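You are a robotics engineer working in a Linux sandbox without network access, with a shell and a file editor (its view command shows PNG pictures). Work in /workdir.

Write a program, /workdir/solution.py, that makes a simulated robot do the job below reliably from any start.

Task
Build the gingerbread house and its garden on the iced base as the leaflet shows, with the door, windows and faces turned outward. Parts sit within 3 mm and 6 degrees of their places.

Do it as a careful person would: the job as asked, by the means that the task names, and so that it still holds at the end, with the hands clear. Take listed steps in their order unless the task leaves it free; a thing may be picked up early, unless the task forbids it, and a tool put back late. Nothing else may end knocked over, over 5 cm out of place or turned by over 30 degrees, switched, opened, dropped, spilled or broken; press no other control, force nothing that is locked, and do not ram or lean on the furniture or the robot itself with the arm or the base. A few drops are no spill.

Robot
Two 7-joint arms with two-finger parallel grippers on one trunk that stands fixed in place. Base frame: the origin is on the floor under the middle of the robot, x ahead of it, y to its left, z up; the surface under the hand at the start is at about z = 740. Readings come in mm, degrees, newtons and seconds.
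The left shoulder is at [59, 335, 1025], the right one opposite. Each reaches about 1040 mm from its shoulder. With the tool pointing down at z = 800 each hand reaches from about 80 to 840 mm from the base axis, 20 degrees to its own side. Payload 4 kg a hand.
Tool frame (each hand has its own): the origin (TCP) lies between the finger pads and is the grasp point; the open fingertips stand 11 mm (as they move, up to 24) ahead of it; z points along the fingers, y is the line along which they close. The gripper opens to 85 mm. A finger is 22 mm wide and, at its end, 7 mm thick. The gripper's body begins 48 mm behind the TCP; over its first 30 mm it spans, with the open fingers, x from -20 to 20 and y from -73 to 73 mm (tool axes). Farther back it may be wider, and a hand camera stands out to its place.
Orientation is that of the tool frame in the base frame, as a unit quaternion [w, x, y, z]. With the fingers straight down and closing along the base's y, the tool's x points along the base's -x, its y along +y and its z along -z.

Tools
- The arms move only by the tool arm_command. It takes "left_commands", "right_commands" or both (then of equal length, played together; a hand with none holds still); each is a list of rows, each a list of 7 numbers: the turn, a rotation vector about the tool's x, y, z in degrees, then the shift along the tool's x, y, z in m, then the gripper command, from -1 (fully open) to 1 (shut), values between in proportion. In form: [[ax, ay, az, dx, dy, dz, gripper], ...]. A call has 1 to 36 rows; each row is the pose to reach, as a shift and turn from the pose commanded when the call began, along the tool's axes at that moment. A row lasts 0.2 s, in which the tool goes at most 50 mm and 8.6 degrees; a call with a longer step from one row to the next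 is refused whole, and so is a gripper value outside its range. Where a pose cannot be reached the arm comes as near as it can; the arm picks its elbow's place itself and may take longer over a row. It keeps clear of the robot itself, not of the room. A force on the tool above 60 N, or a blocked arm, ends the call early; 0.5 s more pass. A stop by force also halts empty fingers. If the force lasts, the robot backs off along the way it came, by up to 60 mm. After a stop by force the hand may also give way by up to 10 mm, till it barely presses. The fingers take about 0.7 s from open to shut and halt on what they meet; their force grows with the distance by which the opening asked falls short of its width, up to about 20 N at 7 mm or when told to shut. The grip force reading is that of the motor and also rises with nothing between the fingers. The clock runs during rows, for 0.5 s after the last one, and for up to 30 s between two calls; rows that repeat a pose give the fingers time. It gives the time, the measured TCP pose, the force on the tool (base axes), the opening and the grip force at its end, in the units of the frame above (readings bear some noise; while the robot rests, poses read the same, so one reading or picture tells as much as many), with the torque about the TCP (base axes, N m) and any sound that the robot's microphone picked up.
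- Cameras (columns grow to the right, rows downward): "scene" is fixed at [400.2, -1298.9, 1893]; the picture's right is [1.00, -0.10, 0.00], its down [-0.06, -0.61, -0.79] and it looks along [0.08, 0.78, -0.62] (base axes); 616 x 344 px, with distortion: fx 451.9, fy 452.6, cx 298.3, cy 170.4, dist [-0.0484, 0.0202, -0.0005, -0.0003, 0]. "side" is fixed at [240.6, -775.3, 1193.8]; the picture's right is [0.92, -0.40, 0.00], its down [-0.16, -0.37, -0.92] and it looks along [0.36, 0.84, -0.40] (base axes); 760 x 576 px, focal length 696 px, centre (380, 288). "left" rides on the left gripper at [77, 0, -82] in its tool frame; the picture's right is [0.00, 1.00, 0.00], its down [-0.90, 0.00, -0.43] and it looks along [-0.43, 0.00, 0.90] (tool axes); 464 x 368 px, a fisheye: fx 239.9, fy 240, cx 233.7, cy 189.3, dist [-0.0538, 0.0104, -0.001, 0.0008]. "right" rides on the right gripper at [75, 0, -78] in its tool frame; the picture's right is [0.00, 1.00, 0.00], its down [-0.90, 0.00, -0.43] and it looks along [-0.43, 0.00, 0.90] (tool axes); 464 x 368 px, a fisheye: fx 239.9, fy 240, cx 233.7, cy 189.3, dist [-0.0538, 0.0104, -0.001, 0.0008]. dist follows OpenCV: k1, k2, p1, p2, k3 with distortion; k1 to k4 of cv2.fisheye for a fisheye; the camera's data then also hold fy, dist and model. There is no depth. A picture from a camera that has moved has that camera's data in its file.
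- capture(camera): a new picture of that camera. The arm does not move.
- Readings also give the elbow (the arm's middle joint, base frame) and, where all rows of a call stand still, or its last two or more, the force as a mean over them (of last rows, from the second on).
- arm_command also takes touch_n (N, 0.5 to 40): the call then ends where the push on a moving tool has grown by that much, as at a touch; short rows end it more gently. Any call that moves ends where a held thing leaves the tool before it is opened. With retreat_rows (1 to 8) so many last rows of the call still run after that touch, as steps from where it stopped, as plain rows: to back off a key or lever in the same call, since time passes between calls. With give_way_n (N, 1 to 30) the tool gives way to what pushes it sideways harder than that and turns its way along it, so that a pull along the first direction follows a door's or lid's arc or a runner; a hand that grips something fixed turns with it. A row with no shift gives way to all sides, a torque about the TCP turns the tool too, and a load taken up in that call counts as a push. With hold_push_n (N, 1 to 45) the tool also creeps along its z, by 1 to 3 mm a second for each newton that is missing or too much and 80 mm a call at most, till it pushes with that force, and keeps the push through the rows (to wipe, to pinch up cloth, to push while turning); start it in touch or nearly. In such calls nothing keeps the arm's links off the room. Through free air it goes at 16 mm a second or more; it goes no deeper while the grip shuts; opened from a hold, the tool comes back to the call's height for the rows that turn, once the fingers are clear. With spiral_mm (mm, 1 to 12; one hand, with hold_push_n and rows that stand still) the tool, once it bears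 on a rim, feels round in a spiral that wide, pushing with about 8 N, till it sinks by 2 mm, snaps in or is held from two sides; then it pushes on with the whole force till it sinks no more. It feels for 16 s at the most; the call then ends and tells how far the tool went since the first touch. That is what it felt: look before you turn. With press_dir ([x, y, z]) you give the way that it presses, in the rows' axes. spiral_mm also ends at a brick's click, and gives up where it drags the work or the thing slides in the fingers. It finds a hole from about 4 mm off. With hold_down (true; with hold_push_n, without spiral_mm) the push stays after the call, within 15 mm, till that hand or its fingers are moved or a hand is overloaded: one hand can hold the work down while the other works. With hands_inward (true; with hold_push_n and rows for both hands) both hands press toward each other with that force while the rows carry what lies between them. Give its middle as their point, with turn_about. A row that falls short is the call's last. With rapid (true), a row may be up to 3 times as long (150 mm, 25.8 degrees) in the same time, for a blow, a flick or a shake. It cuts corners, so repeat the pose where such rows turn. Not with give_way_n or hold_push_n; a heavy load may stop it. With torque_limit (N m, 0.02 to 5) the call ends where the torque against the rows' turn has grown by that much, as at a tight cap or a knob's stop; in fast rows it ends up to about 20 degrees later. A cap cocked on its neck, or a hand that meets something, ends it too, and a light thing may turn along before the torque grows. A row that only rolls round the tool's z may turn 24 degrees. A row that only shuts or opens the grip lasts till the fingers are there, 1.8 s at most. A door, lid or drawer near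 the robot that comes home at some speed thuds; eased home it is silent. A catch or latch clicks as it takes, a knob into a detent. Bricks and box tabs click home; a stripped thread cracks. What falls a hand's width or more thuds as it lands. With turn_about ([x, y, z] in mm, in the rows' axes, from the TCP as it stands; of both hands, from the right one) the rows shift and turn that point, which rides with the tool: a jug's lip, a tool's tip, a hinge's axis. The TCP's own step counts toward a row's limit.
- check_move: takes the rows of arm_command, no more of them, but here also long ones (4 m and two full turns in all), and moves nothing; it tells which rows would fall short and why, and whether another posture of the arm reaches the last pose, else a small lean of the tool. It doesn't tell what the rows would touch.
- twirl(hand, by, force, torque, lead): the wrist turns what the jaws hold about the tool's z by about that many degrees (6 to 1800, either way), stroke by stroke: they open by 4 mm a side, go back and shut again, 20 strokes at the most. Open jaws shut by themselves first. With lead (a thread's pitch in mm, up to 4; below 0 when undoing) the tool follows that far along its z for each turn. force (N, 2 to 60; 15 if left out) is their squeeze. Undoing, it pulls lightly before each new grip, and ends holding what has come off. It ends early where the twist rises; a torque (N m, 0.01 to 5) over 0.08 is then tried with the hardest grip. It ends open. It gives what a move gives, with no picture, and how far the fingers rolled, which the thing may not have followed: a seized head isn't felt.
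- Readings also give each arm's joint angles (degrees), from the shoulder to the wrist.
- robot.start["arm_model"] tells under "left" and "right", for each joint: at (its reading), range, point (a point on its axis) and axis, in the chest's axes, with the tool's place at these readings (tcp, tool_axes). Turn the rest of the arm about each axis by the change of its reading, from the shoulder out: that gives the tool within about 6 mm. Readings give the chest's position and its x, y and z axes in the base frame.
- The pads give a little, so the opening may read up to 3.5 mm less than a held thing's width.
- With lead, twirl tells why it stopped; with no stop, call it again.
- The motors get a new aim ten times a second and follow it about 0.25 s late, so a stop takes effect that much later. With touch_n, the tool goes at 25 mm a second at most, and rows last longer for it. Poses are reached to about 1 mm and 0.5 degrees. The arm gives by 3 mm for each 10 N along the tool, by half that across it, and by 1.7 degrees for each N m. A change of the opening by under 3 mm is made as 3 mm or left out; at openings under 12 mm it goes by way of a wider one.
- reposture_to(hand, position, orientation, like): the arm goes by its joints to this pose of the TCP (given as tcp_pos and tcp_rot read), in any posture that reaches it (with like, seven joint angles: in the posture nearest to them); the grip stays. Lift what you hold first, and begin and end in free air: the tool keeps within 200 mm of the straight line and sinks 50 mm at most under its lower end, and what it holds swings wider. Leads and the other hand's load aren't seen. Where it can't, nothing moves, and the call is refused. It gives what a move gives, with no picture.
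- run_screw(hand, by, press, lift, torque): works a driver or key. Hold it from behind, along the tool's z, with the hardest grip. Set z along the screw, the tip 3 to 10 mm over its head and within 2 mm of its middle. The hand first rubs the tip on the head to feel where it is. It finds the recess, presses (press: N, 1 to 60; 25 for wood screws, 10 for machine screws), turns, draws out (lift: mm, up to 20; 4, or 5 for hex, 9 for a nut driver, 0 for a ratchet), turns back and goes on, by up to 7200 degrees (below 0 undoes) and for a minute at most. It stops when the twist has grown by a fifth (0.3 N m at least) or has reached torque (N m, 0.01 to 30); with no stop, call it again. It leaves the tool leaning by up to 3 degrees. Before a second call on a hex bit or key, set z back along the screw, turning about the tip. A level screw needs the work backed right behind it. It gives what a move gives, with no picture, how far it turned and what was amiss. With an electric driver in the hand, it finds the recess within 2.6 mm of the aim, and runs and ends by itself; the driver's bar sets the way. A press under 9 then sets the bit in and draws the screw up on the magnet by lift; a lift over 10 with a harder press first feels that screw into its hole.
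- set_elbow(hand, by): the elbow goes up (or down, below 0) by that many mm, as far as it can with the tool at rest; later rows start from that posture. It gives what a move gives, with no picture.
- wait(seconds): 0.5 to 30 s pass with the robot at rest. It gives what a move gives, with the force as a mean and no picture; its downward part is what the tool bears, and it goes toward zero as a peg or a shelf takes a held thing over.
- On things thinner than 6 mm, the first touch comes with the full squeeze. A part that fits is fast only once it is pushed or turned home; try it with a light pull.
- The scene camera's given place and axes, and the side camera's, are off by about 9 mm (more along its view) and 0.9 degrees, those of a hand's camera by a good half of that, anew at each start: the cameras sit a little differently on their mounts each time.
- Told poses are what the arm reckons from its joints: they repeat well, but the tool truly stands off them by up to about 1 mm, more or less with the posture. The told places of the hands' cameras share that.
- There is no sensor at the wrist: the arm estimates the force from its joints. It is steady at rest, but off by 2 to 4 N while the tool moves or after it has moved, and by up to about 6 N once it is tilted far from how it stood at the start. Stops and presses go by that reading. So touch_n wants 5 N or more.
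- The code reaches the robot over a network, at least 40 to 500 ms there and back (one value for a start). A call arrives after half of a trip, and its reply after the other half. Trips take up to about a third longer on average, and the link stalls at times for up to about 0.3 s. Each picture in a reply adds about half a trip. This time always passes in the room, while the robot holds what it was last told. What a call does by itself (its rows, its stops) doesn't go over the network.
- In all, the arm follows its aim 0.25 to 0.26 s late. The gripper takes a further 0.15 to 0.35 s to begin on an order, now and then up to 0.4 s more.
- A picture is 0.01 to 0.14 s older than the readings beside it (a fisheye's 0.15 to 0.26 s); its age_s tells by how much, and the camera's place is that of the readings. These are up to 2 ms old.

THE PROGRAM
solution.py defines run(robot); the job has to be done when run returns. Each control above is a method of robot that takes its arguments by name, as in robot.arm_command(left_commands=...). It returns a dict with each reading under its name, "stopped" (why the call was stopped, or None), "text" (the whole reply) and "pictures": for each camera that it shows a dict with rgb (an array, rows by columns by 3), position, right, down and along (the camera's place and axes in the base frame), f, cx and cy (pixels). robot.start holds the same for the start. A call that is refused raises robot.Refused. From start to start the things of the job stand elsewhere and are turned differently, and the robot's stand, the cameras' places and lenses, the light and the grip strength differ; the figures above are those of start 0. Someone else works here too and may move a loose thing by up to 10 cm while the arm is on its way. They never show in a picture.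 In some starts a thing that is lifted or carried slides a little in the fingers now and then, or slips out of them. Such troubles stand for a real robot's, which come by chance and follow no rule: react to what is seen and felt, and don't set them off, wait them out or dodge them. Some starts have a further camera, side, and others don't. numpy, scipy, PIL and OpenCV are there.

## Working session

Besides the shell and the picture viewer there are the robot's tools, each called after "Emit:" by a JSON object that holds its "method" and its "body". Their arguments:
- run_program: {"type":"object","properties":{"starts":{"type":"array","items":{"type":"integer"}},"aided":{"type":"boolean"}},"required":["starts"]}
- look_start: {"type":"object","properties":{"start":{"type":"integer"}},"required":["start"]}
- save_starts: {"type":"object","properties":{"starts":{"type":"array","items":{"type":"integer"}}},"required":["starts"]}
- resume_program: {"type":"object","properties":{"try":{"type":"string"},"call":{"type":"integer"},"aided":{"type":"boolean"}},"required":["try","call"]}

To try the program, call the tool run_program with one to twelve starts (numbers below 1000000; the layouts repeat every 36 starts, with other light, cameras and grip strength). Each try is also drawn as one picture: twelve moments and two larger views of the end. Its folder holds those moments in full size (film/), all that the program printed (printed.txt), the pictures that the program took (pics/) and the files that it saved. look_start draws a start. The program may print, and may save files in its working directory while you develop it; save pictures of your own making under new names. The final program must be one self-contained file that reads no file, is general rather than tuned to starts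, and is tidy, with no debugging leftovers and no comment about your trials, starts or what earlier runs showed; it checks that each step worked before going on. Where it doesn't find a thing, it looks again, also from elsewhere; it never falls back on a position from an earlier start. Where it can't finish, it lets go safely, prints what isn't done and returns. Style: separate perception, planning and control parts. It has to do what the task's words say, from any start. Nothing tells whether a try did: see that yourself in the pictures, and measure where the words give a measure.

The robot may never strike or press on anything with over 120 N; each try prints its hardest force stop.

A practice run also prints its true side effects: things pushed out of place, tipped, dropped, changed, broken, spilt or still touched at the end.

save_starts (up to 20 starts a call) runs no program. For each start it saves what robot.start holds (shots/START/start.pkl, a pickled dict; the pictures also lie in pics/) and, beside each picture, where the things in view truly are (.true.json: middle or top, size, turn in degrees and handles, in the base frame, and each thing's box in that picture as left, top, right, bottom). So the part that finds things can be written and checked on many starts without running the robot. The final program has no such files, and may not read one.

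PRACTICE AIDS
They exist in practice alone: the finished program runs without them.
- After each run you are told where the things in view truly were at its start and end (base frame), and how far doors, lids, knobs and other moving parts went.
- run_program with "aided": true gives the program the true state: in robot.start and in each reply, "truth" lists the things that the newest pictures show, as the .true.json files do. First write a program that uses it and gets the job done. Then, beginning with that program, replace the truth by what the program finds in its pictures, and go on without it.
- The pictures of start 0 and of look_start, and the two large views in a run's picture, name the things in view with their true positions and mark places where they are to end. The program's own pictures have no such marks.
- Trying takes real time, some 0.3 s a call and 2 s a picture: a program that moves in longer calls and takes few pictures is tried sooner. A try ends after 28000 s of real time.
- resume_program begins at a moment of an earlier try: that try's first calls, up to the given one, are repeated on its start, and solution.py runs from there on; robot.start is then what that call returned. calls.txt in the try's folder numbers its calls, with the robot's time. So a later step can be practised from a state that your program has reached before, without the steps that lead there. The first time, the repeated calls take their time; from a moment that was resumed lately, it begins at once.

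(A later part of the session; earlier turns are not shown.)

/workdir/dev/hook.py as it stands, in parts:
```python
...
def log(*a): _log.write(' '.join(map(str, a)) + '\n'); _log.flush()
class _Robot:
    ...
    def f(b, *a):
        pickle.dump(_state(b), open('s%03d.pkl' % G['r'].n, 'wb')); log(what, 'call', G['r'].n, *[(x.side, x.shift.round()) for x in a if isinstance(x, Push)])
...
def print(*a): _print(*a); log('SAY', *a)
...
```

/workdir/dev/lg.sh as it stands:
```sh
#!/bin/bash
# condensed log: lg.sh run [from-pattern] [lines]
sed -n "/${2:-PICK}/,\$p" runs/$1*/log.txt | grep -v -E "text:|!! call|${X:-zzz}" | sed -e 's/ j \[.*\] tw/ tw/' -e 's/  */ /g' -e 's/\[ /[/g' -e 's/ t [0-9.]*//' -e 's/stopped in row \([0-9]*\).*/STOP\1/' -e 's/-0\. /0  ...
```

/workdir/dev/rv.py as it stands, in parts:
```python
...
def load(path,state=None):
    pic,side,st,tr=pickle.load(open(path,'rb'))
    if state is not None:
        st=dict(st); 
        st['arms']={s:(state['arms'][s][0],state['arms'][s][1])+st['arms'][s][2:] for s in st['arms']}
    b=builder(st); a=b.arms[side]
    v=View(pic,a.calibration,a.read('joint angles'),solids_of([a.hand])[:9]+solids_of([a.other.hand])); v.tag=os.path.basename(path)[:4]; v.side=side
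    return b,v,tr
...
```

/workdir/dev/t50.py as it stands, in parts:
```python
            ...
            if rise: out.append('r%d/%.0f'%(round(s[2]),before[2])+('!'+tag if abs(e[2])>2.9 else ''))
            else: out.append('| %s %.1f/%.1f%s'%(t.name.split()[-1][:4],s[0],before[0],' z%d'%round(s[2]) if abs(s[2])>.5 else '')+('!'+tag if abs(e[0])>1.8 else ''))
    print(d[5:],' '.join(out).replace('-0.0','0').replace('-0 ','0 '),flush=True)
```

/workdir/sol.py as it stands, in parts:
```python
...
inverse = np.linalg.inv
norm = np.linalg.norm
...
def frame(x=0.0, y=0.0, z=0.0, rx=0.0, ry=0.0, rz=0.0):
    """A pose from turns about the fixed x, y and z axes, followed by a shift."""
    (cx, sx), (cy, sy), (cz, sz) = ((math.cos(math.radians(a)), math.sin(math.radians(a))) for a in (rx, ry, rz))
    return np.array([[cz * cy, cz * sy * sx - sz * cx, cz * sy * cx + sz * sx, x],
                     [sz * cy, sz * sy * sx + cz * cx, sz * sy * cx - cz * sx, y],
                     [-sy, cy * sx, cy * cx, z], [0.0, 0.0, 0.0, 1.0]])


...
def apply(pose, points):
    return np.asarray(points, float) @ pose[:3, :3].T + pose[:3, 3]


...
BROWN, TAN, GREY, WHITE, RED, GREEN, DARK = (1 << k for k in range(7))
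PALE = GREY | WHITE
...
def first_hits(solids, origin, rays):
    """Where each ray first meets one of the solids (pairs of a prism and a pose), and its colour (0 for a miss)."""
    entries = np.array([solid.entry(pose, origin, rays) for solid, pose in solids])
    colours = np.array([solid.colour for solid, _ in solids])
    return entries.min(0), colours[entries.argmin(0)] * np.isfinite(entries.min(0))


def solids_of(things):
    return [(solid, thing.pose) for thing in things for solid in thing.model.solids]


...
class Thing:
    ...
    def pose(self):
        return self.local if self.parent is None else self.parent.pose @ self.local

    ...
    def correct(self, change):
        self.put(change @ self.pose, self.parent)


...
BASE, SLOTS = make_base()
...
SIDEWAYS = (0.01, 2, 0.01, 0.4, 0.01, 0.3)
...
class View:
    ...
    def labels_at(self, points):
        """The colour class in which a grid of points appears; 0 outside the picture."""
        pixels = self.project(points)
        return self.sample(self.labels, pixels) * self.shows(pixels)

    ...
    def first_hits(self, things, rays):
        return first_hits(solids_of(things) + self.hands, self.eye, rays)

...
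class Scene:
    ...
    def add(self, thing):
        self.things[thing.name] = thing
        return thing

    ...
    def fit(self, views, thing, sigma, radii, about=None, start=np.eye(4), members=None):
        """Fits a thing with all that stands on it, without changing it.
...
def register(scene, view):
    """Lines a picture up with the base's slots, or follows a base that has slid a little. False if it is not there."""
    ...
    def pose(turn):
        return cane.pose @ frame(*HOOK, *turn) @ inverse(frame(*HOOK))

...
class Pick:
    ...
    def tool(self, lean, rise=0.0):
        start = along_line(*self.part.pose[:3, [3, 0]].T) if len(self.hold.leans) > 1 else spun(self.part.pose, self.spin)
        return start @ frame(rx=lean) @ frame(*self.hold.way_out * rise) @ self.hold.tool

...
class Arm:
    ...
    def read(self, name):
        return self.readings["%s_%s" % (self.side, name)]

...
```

View /workdir/v/a.png

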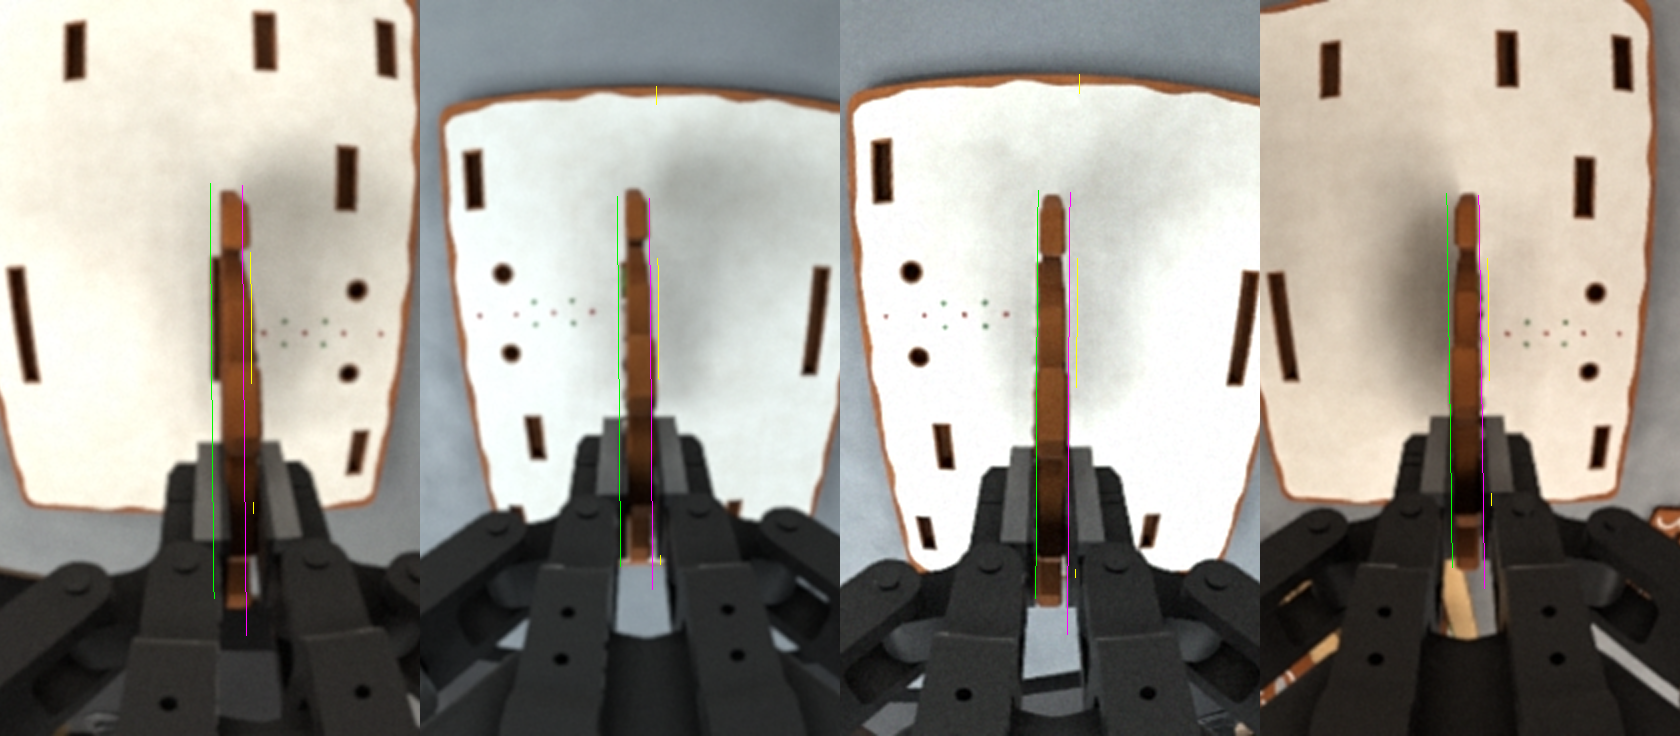

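```bash
cd /workdir && cat > dev/t57.py <<'E'
"""score maps of edge-on measure at first line-ups"""
from dev.rv import *
import sys,re
XS=np.arange(-8,8.1,0.5); ZS=np.arange(-8,6.1,2)
out=[]
for d in sorted(sum((glob.glob('runs/%s*'%p) for p in sys.argv[2:]),[])):
    L=open(d+'/log.txt').read().split('\n'); n=0; seen=set()
    for i,l in enumerate(L):
        if l.startswith('PUT'): n=0; name=l[4:].split(' call')[0]
        if 'look v' in l: tag=l.split()[1]; li=i
        if 'slid' in l and 'true' in l:
            n+=1
            if n>1 or name in seen or name=='old place': continue
            seen.add(name)
            b,view,tr=load('%s/%s.pkl'%(d,tag)); a=b.arms[view.side]; part=a.load; scene=b.scene; tool=a.pose
            register(b.scene,view); part.correct(b.scene.fit([view],part,SIDEWAYS,(6,3,2),a.pose@frame(z=12)).change)
            B=[t for t in tr if 'iced' in t['name']]
            c=apply(part.pose,part.model.middle); x=min(tr,key=lambda x:norm(np.array(x['centre'])-c))
            bo=(np.array(B[0]['centre'])-apply(b.base.pose,BASE.middle))*(1,1,0) if B else 0
            e=part.pose[:3,:3].T@(np.array(x['centre'])-c-bo)
            if abs(e).max()>9: continue
            angles=np.arange(-0.3, 1.3, 0.002)
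            fan = view.eye + np.array([(-math.sin(angle), 0, math.cos(angle)) for angle in angles]) @ tool[:3, :3].T * 140
            flat = apply(inverse(part.pose), fan) * (1, 0, 1)
            rays = apply(part.pose, np.r_[flat - (0, 1, 0), flat + (0, 1, 0)]) - view.eye
            labels, own = view.labels_at(view.eye + rays[None])[0], BROWN | GREEN
            behind, colours = first_hits(solids_of(thing for thing in scene if thing is not part), view.eye, rays)
            ev = ((labels & own > 0) & (colours & own == 0)) * 1.0 - (labels & PALE > 0)
            cov0=first_hits(solids_of([part]), view.eye, rays)[0] < behind
            mid=np.r_[angles,angles]<np.median(np.r_[angles,angles][cov0])
            S=np.zeros((2,len(XS),len(ZS)))
            for i_,x_ in enumerate(XS):
                for j,z in enumerate(ZS):
                    cov=first_hits(solids_of([part]), view.eye - part.pose[:3, :3] @ (x_,0,z), rays)[0] < behind
                    S[0,i_,j]=ev[cov&mid].sum(); S[1,i_,j]=ev[cov&~mid].sum()
            side=np.sign(apply(inverse(part.pose),view.eye)[0])
            out.append((d[5:],tag,name,e,side,S,x['tilt'],a.calibration.values[:6]))
pickle.dump(out,open(sys.argv[1],'wb'))
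E
(python -m dev.t57 /tmp/e50.pkl 050 044 039 & python -m dev.t57 /tmp/e51.pkl 051; wait); cat > dev/t58.py <<'E'
import pickle,numpy as np
np.set_printoptions(precision=2,suppress=True,linewidth=200)
D=pickle.load(open('/tmp/e50.pkl','rb'))+pickle.load(open('/tmp/e51.pkl','rb'))
XS=np.arange(-8,8.1,0.5); ZS=np.arange(-8,6.1,2); print(len(D))
kind=np.array([d[2].split()[-1] for d in D]); E=np.array([d[3][0]*d[4] for d in D]); SG=np.array([d[4] for d in D])
def est(wn,wf,px,pz,zs):
    r=[]
    for d in D:
        S=wn*d[5][0]+wf*d[5][1]-px*np.abs(XS)[:,None]-pz*np.abs(ZS)[None]-1e4*~np.isin(ZS,zs)[None]
        i,j=np.unravel_index(S.argmax(),S.shape); r.append((XS[i]*d[4],ZS[j]))
    return np.array(r)
def rep(n,x):
    r=E-x; print('%-22s'%n,'mean %.2f sd %.2f max %.1f n>2 %d |'%(r.mean(),r.std(),np.abs(r).max(),(np.abs(r)>2).sum()),' '.join('%s %.1f/%.1f'%(k[:4],r[kind==k].mean(),r[kind==k].std()) for k in sorted(set(kind))))
rep('none',0*E); cur=est(1,1,1.5,1.5,(-8,-4,0)); rep('current',cur[:,0]); rep('current*.6',cur[:,0]*.6)
n=est(1,0,1.5,1.5,(0,)); rep('near',n[:,0]); rep('near*.6',n[:,0]*.6); f=est(0,1,1.5,1.5,(0,)); rep('far',f[:,0])
for pz in (0.5,1): z=est(1,1,1.5,pz,ZS); rep('freez %s'%pz,z[:,0]); rep('freez*.6',z[:,0]*.6)
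for d,e,c,a,b in zip(D,E,cur,n,f):
    if abs(e)>2.2 or abs(e-c[0])>1.9: print(d[0],d[1],d[2],'true %.1f z %.1f'%(e,d[3][2]),'cur',c,'near',a[0],'far',b[0],'tilt',d[6],d[7][:3])
E
python dev/t58.py
```

```text
106
none                   mean 0.06 sd 1.40 max 3.7 n>2 14 | fenc 0.0/1.2 gabl 0.4/1.7 man -0.1/0.9 snow -0.4/1.1 tree 0.3/0.9 wall -0.2/1.6
current                mean 0.48 sd 0.90 max 3.3 n>2 4 | fenc 0.3/0.7 gabl 1.1/0.8 man -0.1/0.8 snow 0.2/0.9 tree 0.3/0.6 wall 0.4/0.9
current*.6             mean 0.31 sd 0.90 max 2.7 n>2 5 | fenc 0.2/0.8 gabl 0.8/0.9 man -0.1/0.7 snow -0.0/0.8 tree 0.3/0.4 wall 0.2/1.0
near                   mean 0.60 sd 1.21 max 9.5 n>2 4 | fenc 0.4/0.6 gabl 1.1/0.6 man 0.4/0.6 snow 0.7/0.9 tree 0.8/0.5 wall 0.1/2.0
near*.6                mean 0.38 sd 1.03 max 6.3 n>2 4 | fenc 0.2/0.7 gabl 0.8/0.8 man 0.2/0.6 snow 0.3/0.8 tree 0.6/0.5 wall 0.0/1.5
far                    mean 0.31 sd 1.42 max 4.4 n>2 17 | fenc -0.3/1.1 gabl 1.4/1.1 man -0.6/0.9 snow 0.1/0.8 tree -0.1/0.5 wall 0.3/1.8
freez 0.5              mean 0.57 sd 0.90 max 3.5 n>2 6 | fenc 0.3/1.0 gabl 0.9/0.6 man 0.4/1.0 snow 0.8/0.9 tree 0.6/0.6 wall 0.4/1.1
freez*.6               mean 0.37 sd 0.90 max 2.7 n>2 5 | fenc 0.2/0.9 gabl 0.7/0.9 man 0.2/0.9 snow 0.4/0.8 tree 0.5/0.5 wall 0.1/1.0
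freez 1                mean 0.49 sd 0.81 max 3.5 n>2 2 | fenc 0.4/0.8 gabl 0.9/0.6 man 0.1/0.7 snow 0.4/0.7 tree 0.5/0.6 wall 0.4/1.0
freez*.6               mean 0.32 sd 0.85 max 2.7 n>2 4 | fenc 0.2/0.8 gabl 0.7/0.9 man -0.0/0.7 snow 0.1/0.7 tree 0.4/0.5 wall 0.1/1.0
039_start19 v088 door gable true 2.7 z 0.6 cur [0. 0.] near 2.0 far -0.5 tilt 0 [-4.58  0.23  5.32]
039_start22 v120 left wall true -2.9 z -0.2 cur [-3.  0.] near -3.0 far -0.0 tilt 1 [-2.96 -4.8   6.06]
044_start4 v153 window gable true 3.0 z 0.5 cur [1.5 0. ] near 1.0 far 2.0 tilt 1 [0.27 5.81 1.82]
050_start47 v181 left wall true -1.5 z 0.4 cur [1.5 0. ] near 8.0 far -5.5 tilt 1 [-0.23  1.19 -0.11]
050_start61 v137 right wall true -2.9 z 0.3 cur [-3.5  0. ] near -3.5 far -0.0 tilt 0 [-2.91 -0.84  1.49]
050_start64 v103 door gable true -2.4 z 1.2 cur [-3.5  0. ] near -3.5 far -6.0 tilt 0 [4.24 2.9  4.45]
051_start100 v092 door gable true -1.7 z 0.2 cur [-5.  0.] near -4.0 far -5.5 tilt 1 [-6.74  0.25  4.41]
051_start100 v163 right wall true 2.5 z 0.0 cur [2. 0.] near 2.0 far 3.5 tilt 1 [-6.74  0.25  4.41]
051_start105 v084 door gable true 3.6 z 1.1 cur [1.5 0. ] near 1.5 far 1.5 tilt 0 [ -1.86   4.59 -17.52]
051_start80 v256 pointed tree true 2.6 z -0.8 cur [3. 0.] near 2.0 far 3.0 tilt 1 [-0.5  -5.94  5.8 ]
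051_start89 v212 door gable true 2.4 z 0.6 cur [1.5 0. ] near 2.0 far 1.0 tilt 0 [-2.1   2.09  9.9 ]
051_start89 v263 left wall true 3.7 z 0.7 cur [3. 0.] near 3.0 far 4.0 tilt 0 [-2.1   2.09  9.9 ]
051_start98 v134 left wall true -2.3 z -0.4 cur [-3.5  0. ] near -3.5 far -1.5 tilt 1 [-1.45 -1.91  1.11]
051_start98 v245 right fence true 3.7 z 0.0 cur [2.5 0. ] near 2.5 far 2.5 tilt 0 [ 3.93 -4.4   2.1 ]
```

```bash
cd /workdir && sed -i 's/^            cov0=/            ev=np.maximum(ev,np.roll(ev,-2))\n            cov0=/' dev/t57.py && (python -m dev.t57 /tmp/e50.pkl 050 044 039 & python -m dev.t57 /tmp/e51.pkl 051; wait); cat >> dev/t58.py <<'E'
print()
for px,pz,zs in ((1.5,1,(-8,-4,-2,0,2)),(2.5,1,(-8,-4,-2,0,2)),(1.5,1.5,(-8,-4,-2,0,2)),(1.5,1.5,(-8,-4,0,2)),(1,1,(-8,-4,0,2)),(2,2,(-8,-4,0,2))):
    z=est(1,1,px,pz,zs); rep('%s %s %d'%(px,pz,len(zs)),z[:,0]); print('      z',dict(zip(*np.unique(z[:,1],return_counts=True))).values())
E
python dev/t58.py | grep -v '^0'
```

```text
106
none                   mean 0.06 sd 1.40 max 3.7 n>2 14 | fenc 0.0/1.2 gabl 0.4/1.7 man -0.1/0.9 snow -0.4/1.1 tree 0.3/0.9 wall -0.2/1.6
current                mean 0.12 sd 0.90 max 3.5 n>2 4 | fenc -0.2/0.7 gabl 0.8/0.8 man -0.3/0.8 snow 0.1/0.8 tree -0.0/0.4 wall -0.1/1.0
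current*.6             mean 0.10 sd 0.90 max 2.7 n>2 3 | fenc -0.1/0.8 gabl 0.7/0.9 man -0.3/0.7 snow -0.1/0.8 tree 0.1/0.4 wall -0.2/1.0
near                   mean -0.02 sd 1.46 max 9.6 n>2 2 | fenc -0.1/0.7 gabl 0.4/0.6 man 0.0/0.6 snow 0.4/0.8 tree 0.1/0.5 wall -0.7/2.6
near*.6                mean 0.01 sd 1.18 max 6.4 n>2 4 | fenc -0.0/0.8 gabl 0.4/0.9 man -0.1/0.7 snow 0.1/0.8 tree 0.2/0.6 wall -0.5/1.9
far                    mean 0.32 sd 1.42 max 4.4 n>2 17 | fenc -0.3/1.1 gabl 1.4/1.1 man -0.6/0.9 snow 0.1/0.8 tree -0.1/0.5 wall 0.4/1.8
freez 0.5              mean -0.01 sd 1.25 max 9.6 n>2 3 | fenc -0.3/0.9 gabl 0.5/0.6 man -0.1/0.8 snow 0.4/0.7 tree 0.1/0.3 wall -0.5/2.1
freez*.6               mean 0.02 sd 1.06 max 6.4 n>2 3 | fenc -0.2/0.9 gabl 0.5/0.8 man -0.1/0.8 snow 0.1/0.8 tree 0.1/0.4 wall -0.4/1.5
freez 1                mean 0.04 sd 0.85 max 4.0 n>2 2 | fenc -0.2/0.7 gabl 0.5/0.6 man -0.2/0.8 snow 0.1/0.8 tree -0.0/0.4 wall -0.2/1.1
freez*.6               mean 0.05 sd 0.86 max 3.0 n>2 3 | fenc -0.1/0.8 gabl 0.5/0.8 man -0.2/0.7 snow -0.1/0.8 tree 0.1/0.4 wall -0.2/1.0

1.5 1 5                mean 0.05 sd 0.83 max 3.5 n>2 2 | fenc -0.2/0.7 gabl 0.5/0.6 man -0.2/0.8 snow 0.1/0.8 tree -0.0/0.4 wall -0.2/1.0
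      z dict_values([np.int64(4), np.int64(87), np.int64(15)])
2.5 1 5                mean 0.09 sd 0.80 max 3.5 n>2 1 | fenc -0.2/0.7 gabl 0.6/0.6 man -0.1/0.8 snow 0.2/0.8 tree 0.1/0.4 wall -0.2/0.9
      z dict_values([np.int64(8), np.int64(82), np.int64(16)])
1.5 1.5 5              mean 0.05 sd 0.83 max 3.5 n>2 2 | fenc -0.2/0.7 gabl 0.5/0.6 man -0.2/0.8 snow 0.1/0.8 tree -0.0/0.4 wall -0.2/1.0
      z dict_values([np.int64(2), np.int64(89), np.int64(15)])
1.5 1.5 4              mean 0.02 sd 0.84 max 3.5 n>2 2 | fenc -0.3/0.7 gabl 0.5/0.6 man -0.3/0.8 snow 0.1/0.8 tree -0.0/0.4 wall -0.2/1.0
      z dict_values([np.int64(91), np.int64(15)])
1 1 4                  mean 0.01 sd 0.84 max 3.5 n>2 2 | fenc -0.3/0.8 gabl 0.5/0.6 man -0.3/0.8 snow 0.1/0.8 tree -0.0/0.4 wall -0.2/1.0
      z dict_values([np.int64(91), np.int64(15)])
2 2 4                  mean 0.06 sd 0.82 max 3.5 n>2 1 | fenc -0.3/0.7 gabl 0.6/0.6 man -0.3/0.8 snow 0.1/0.8 tree 0.0/0.5 wall -0.2/0.9
      z dict_values([np.int64(93), np.int64(13)])
```

```bash
cd /workdir && for d in runs/*; do if [ -f $d/log.txt ] && grep -q "PUT .* roof" $d/log.txt; then echo -n "$(basename $d):$(grep -c 'PUT .* roof' $d/log.txt)/$(grep -c 'DONE .* roof' $d/log.txt) "; fi; done; echo; for r in 028_start14 018_start50 039_start22; do echo == $r; grep -B7 -A1 "left the tool" runs/$r/log.txt | grep -E "PUT|move|left the tool|text" | tail -4 | sed -e 's/  */ /g' -e 's/ j \[.*\] tw/ tw/' | python -c "
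import sys,re
for l in sys.stdin:
    print(re.findall(r'(?:left|right)_tcp_pos: \[[^]]*\]',l) if 'text' in l else l[:150].rstrip())"; done; X='look|fit' W=170 dev/lg.sh 051_start99 'PICK window gable' 14;  grep -A1 "left the tool" runs/051_start99/log.txt | cut -c1-200
```

```text
015_start14:2/2 017_start50:2/2 017_start57:2/2 017_start58:2/2 018_start50:1/0 035_start57:2/2 035_start58:2/1 039_start22:2/1 044_start4:2/2 050_start42:2/2 050_start44:2/2 050_start47:1/0 050_start61:2/2 051_start100:1/0 051_start76:2/2 051_start78:2/2 051_start80:2/2 051_start83:2/2 051_start89:2/2 051_start98:2/2 
== 028_start14
 move 148 right [ 493.45 -266.21 886.78] err [-0.13 -0.12 0.05 -0.06 -0.22 -0.23] F [-0.5, -0.6, -1.5] w 19.0 7.0 tw 49 t 192.7
 !! call 149 arm_command stopped in row 5 (right hand): the held thing left the tool; the commanded pose is now the measured one []
['left_tcp_pos: [339.8, 431.3, 1038.4]', 'right_tcp_pos: [432.4, -416.2, 886.4]']
 move 149 right [ 433.45 -416.21 886.78] err [ 0.56 0.53 -0.26 -0.05 0.24 0. ] F [-0.8, 0.2, -2.2] w 17.3 2.2 tw 61 t 194.7 stopped in row 5 (right ha
== 018_start50
 !! call 147 arm_command stopped in row 8 (right hand): the held thing left the tool; the commanded pose is now the measured one ['heard: crash']
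['left_tcp_pos: [339.3, 430.2, 1037.5]', 'right_tcp_pos: [448.1, -151.5, 886.8]']
 move 147 right [429.76 -99.59 887.45] err [ 41.71 -11.91 -35.39 -2.13 12.17 -20.31] F [0.6, 1.1, -1.3] w 16.4 0.1 tw 59 t 275.1 stopped in row 8 (rig
<run_path>.Setback: the right arm was stopped: stopped in row 8 (right hand): the held thing left the tool; the commanded pose is now the measured one
== 039_start22
 move 149 right [465.75 320.77 789.11] err [ 0.25 0.34 0.13 0.14 -0.04 0.24] F [-0.3, -1.0, -2.6] w 19.6 4.5 tw 71 t 384.7
PUT left roof call 149
 !! call 150 arm_command stopped in row 6 (right hand): the held thing left the tool; the commanded pose is now the measured one ['heard: crash']
['left_tcp_pos: [279.2, 539.5, 1089.7]', 'right_tcp_pos: [494.0, 230.9, 950.0]']
PICK window gable left call 90 cost 5.7 lean 0 hold [-40.24 -9.87 121.33 -13.07 -49.78 93.02] cpu 77
 move 91 left [784.91 467.39 917.81] err [-1.04 -0.28 -0.72 -0.1 -0.04 0.08] F [1.6, -0.4, 0.5] w 30.0 0.0 tw -154 
 move 93 left [789.5 458.06 907.31] err [0.12 -0.37 0.14 -0.19 -0.02 0.02] F [1.4, 0.2, 0.8] w 30.0 0.1 tw -153 
 move 94 left [806.25 434.89 879.34] err [0.23 0.03 0.18 -0.2 -0.02 0.02] F [2.1, -0.4, 1.1] w 30.0 0.1 tw -153 
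 grip 95 left 17.2 18.1 3.4
 move 96 left [806.5 434.68 895.32] err [-0.49 -0.15 -0.07 -0.13 -0.02 0.01] F [3.5, 1.0, -2.5] w 18.1 2.7 tw -155 
PUT window gable call 96
SAY Stopped: the window gable has fallen over. Not done: window gable, right wall, left wall, right roof, left roof, gingerbread man, snowman, forked tree, peppermint sti
 move 99 left [500 210 1160.] err [0.23 0.96 -0.43 0.24 -0.2 0.06] F [1.9, 1.6, -0.9] w 16.7 0.0 tw 145 
 move 102 right [500 -210 1160.] err [0.23 0.78 0.8 -0.04 0.02 0 ] F [-0.6, 0.1, 0.6] w 85.1 0.1 tw -145 
END sim 281.9 pics 32 cpu 78
```

```bash
cd /workdir && for r in 92 72 84 89; do echo == $r; grep -E "PUSH|DRAW|PICK pepp|stick end|  stick|SAY|cal False|PICK door" runs/051_start$r/log.txt | sed -e 's/  */ /g' -e 's/cal False \[[^]]*\]/base/' -e 's/array//g' -e 's/ hold.*//' | cut -c1-100 | uniq | head -34 | tr '\n' '|'; echo; done
```

```text
== 92
 base [469.9 27.36 763.19] -175.92 2.63 | base [469.91 27.36 763.19] -175.92 2.63 | stick end (([547.43, -48.69, 745. ]), -95.5)|DRAW call 26|PICK peppermint stick right call 26 cost 4.3 lean 0| stick end (([545.05, -48.39, 745. ]), -93.5)| base [456.11 -5.15 760.46] 172.42 2.86 | base [456.11 -5.14 760.46] 172.42 2.86 | stick end (([ 531.8 , -169.24, 745. ]), -94.4)|DRAW call 67|PICK peppermint stick right call 67 cost 2.8 lean 0| stick end (([ 530.99, -167.58, 745. ]), -93.8)| base [451.73 -11.41 761.28] 169.38 2.33 | stick end (([ 529.76, -213.73, 745. ]), -95.2)|DRAW call 108|PICK peppermint stick right call 108 cost 2.8 lean 0| stick end None| stick end (([ 530.75, -213.62, 745. ]), -95.6)| base [449.09 -11.92 760.29] 169.24 2.37 | stick end (([ 526.54, -213.45, 745. ]), -95.3)|SAY Setback: the peppermint stick was not in its place.|DRAW call 144|PICK peppermint stick right call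 144 cost 2.8 lean 0| stick end None| stick end (([ 525.41, -213.94, 745. ]), -95.2)| base [449.92 -11.4 760.91] 169.32 2.38 | stick end (([ 528.57, -212.39, 745. ]), -95.0)|SAY Setback: the peppermint stick was not in its place.|DRAW call 178|PICK peppermint stick right call 178 cost 2.8 lean 0| stick end None| stick end (([ 527.71, -213.26, 745. ]), -95.1)| base [448.83 -11.16 761.88] 169.22 2.32 | stick end (([ 526.69, -212.8 , 745. ]), -95.4)|
== 72
 base [511.88 36.35 762.82] 177.42 3.72 | base [511.88 36.35 762.83] 177.43 3.72 | stick end None|PUSH call 26 ('left', ([-76., -35., 0.]))| base [435.75 3.31 762.36] 177.32 2.67 | base [435.75 3.3 762.36] 177.32 2.67 | stick end None|PUSH call 60 ('left', ([ -5., -24., 0.]))| base [428.3 -22.22 761.04] 175.44 2.88 | stick end None|PUSH call 93 ('left', ([ 5., -60., 0.]))| base [427.01 -83.85 759.88] 174.59 2.46 | base [427.01 -83.84 759.89] 174.59 2.46 | stick end (([458.22, 25.85, 745. ]), 172.2)|PUSH call 126 ('left', ([ 2., -36., 0.]))| base [ 426.64 -116.1 759.41] 174.34 2.53 | base [ 426.64 -116.1 759.4 ] 174.35 2.53 | stick end None|PUSH call 159 ('left', ([ 1., -24., 0.]))| base [ 427.94 -139.26 759.74] 174.07 2.54 | stick end None|PUSH call 193|SAY Stopped: the base cannot be moved. Not done: door gable, window gable, right wall, left wall, ri|
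== 84
 base [553.72 71.75 763.35] -98.73 2.83 | base [553.73 71.75 763.35] -98.73 2.83 | stick end None|PUSH call 26 ('left', ([-118., 59., 0.]))| base [436.68 137.65 761.62] -101.72 2.08 | stick end (([546.73, 74.86, 745. ]), 10.2)|DRAW call 59|PICK peppermint stick right call 59 cost 5.8 lean 0| stick end (([543.82, 74.21, 745. ]), 10.5)| base [475.86 134.43 762.23] -90.14 3.17 | base [475.86 134.43 762.23] -90.13 3.17 | stick end (([627.19, 92.13, 745. ]), 9.2)|DRAW call 101|PICK peppermint stick left call 101 cost 2.8 lean 0| stick end (([620.3 , 91.24, 745. ]), 9.2)| base [475.2 134.7 761.55] -90.31 3.08 | stick end (([625.68, 90.3 , 745. ]), 7.8)|SAY Setback: the right arm falls short.|DRAW call 139|PICK peppermint stick left call 139 cost 2.8 lean 0| stick end (([620.1 , 90.36, 745. ]), 8.0)| base [475.59 134.72 760.94] -90.34 3.08 | base [475.6 134.71 760.95] -90.35 3.08 | stick end (([625.4 , 89.21, 745. ]), 6.9)|SAY Setback: the right arm falls short.|DRAW call 177|PICK peppermint stick left call 177 cost 2.8 lean 0| stick end (([620.5 , 89.18, 745. ]), 7.1)| base [475.15 134.73 760.88] -90.15 3.02 | base [475.15 134.74 760.88] -90.15 3.02 | stick end (([624.1 , 88.01, 745. ]), 5.9)|SAY Setback: the right arm falls short.|DRAW call 215|PICK peppermint stick left call 215 cost 2.8 lean 0|
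== 89
 base [456.08 23.45 762.33] 166.84 3.49 | base [456.08 23.44 762.32] 166.84 3.49 | stick end None|PUSH call 28 ('right', ([ 83., -70., 0.]))| base [539.45 -41.8 761.34] 166.88 2.97 | base [539.45 -41.81 761.35] 166.88 2.97 | stick end (([462.35, 78.55, 745. ]), 153.3)|PUSH call 63 ('right', ([-93., 22., 0.]))| base [445.88 -21.62 760.76] 167.57 2.93 | base [445.89 -21.61 760.76] 167.57 2.93 | stick end (([460.99, 81.07, 745. ]), 154.4)|PUSH call 98 ('right', ([ 15., -58., 0.]))| base [449.52 -74.36 759.29] 168.19 2.83 | base [449.51 -74.36 759.29] 168.19 2.83 | stick end (([461.54, 37.61, 745. ]), 161.9)|PUSH call 133 ('left', ([ 5., -48., 0.]))| base [ 444.29 -116.09 754.55] 167.8 0.08 | stick (([459.19, 2.36, 745. ]), 167.3, 0.0)|PUSH call 167 ('left', ([12., -3., 0.]))| base [ 453.61 -118.3 754.62] 167.88 0.19 | stick (([459.27, -1.24, 745. ]), 167.4, 0.0)|PICK door gable left call 200 cost 0.2 lean 0|SAY Setback: the peppermint stick is out of reach.|SAY Stopped: the peppermint stick is out of reach. Not done: peppermint stick, right fence, left fen|
```

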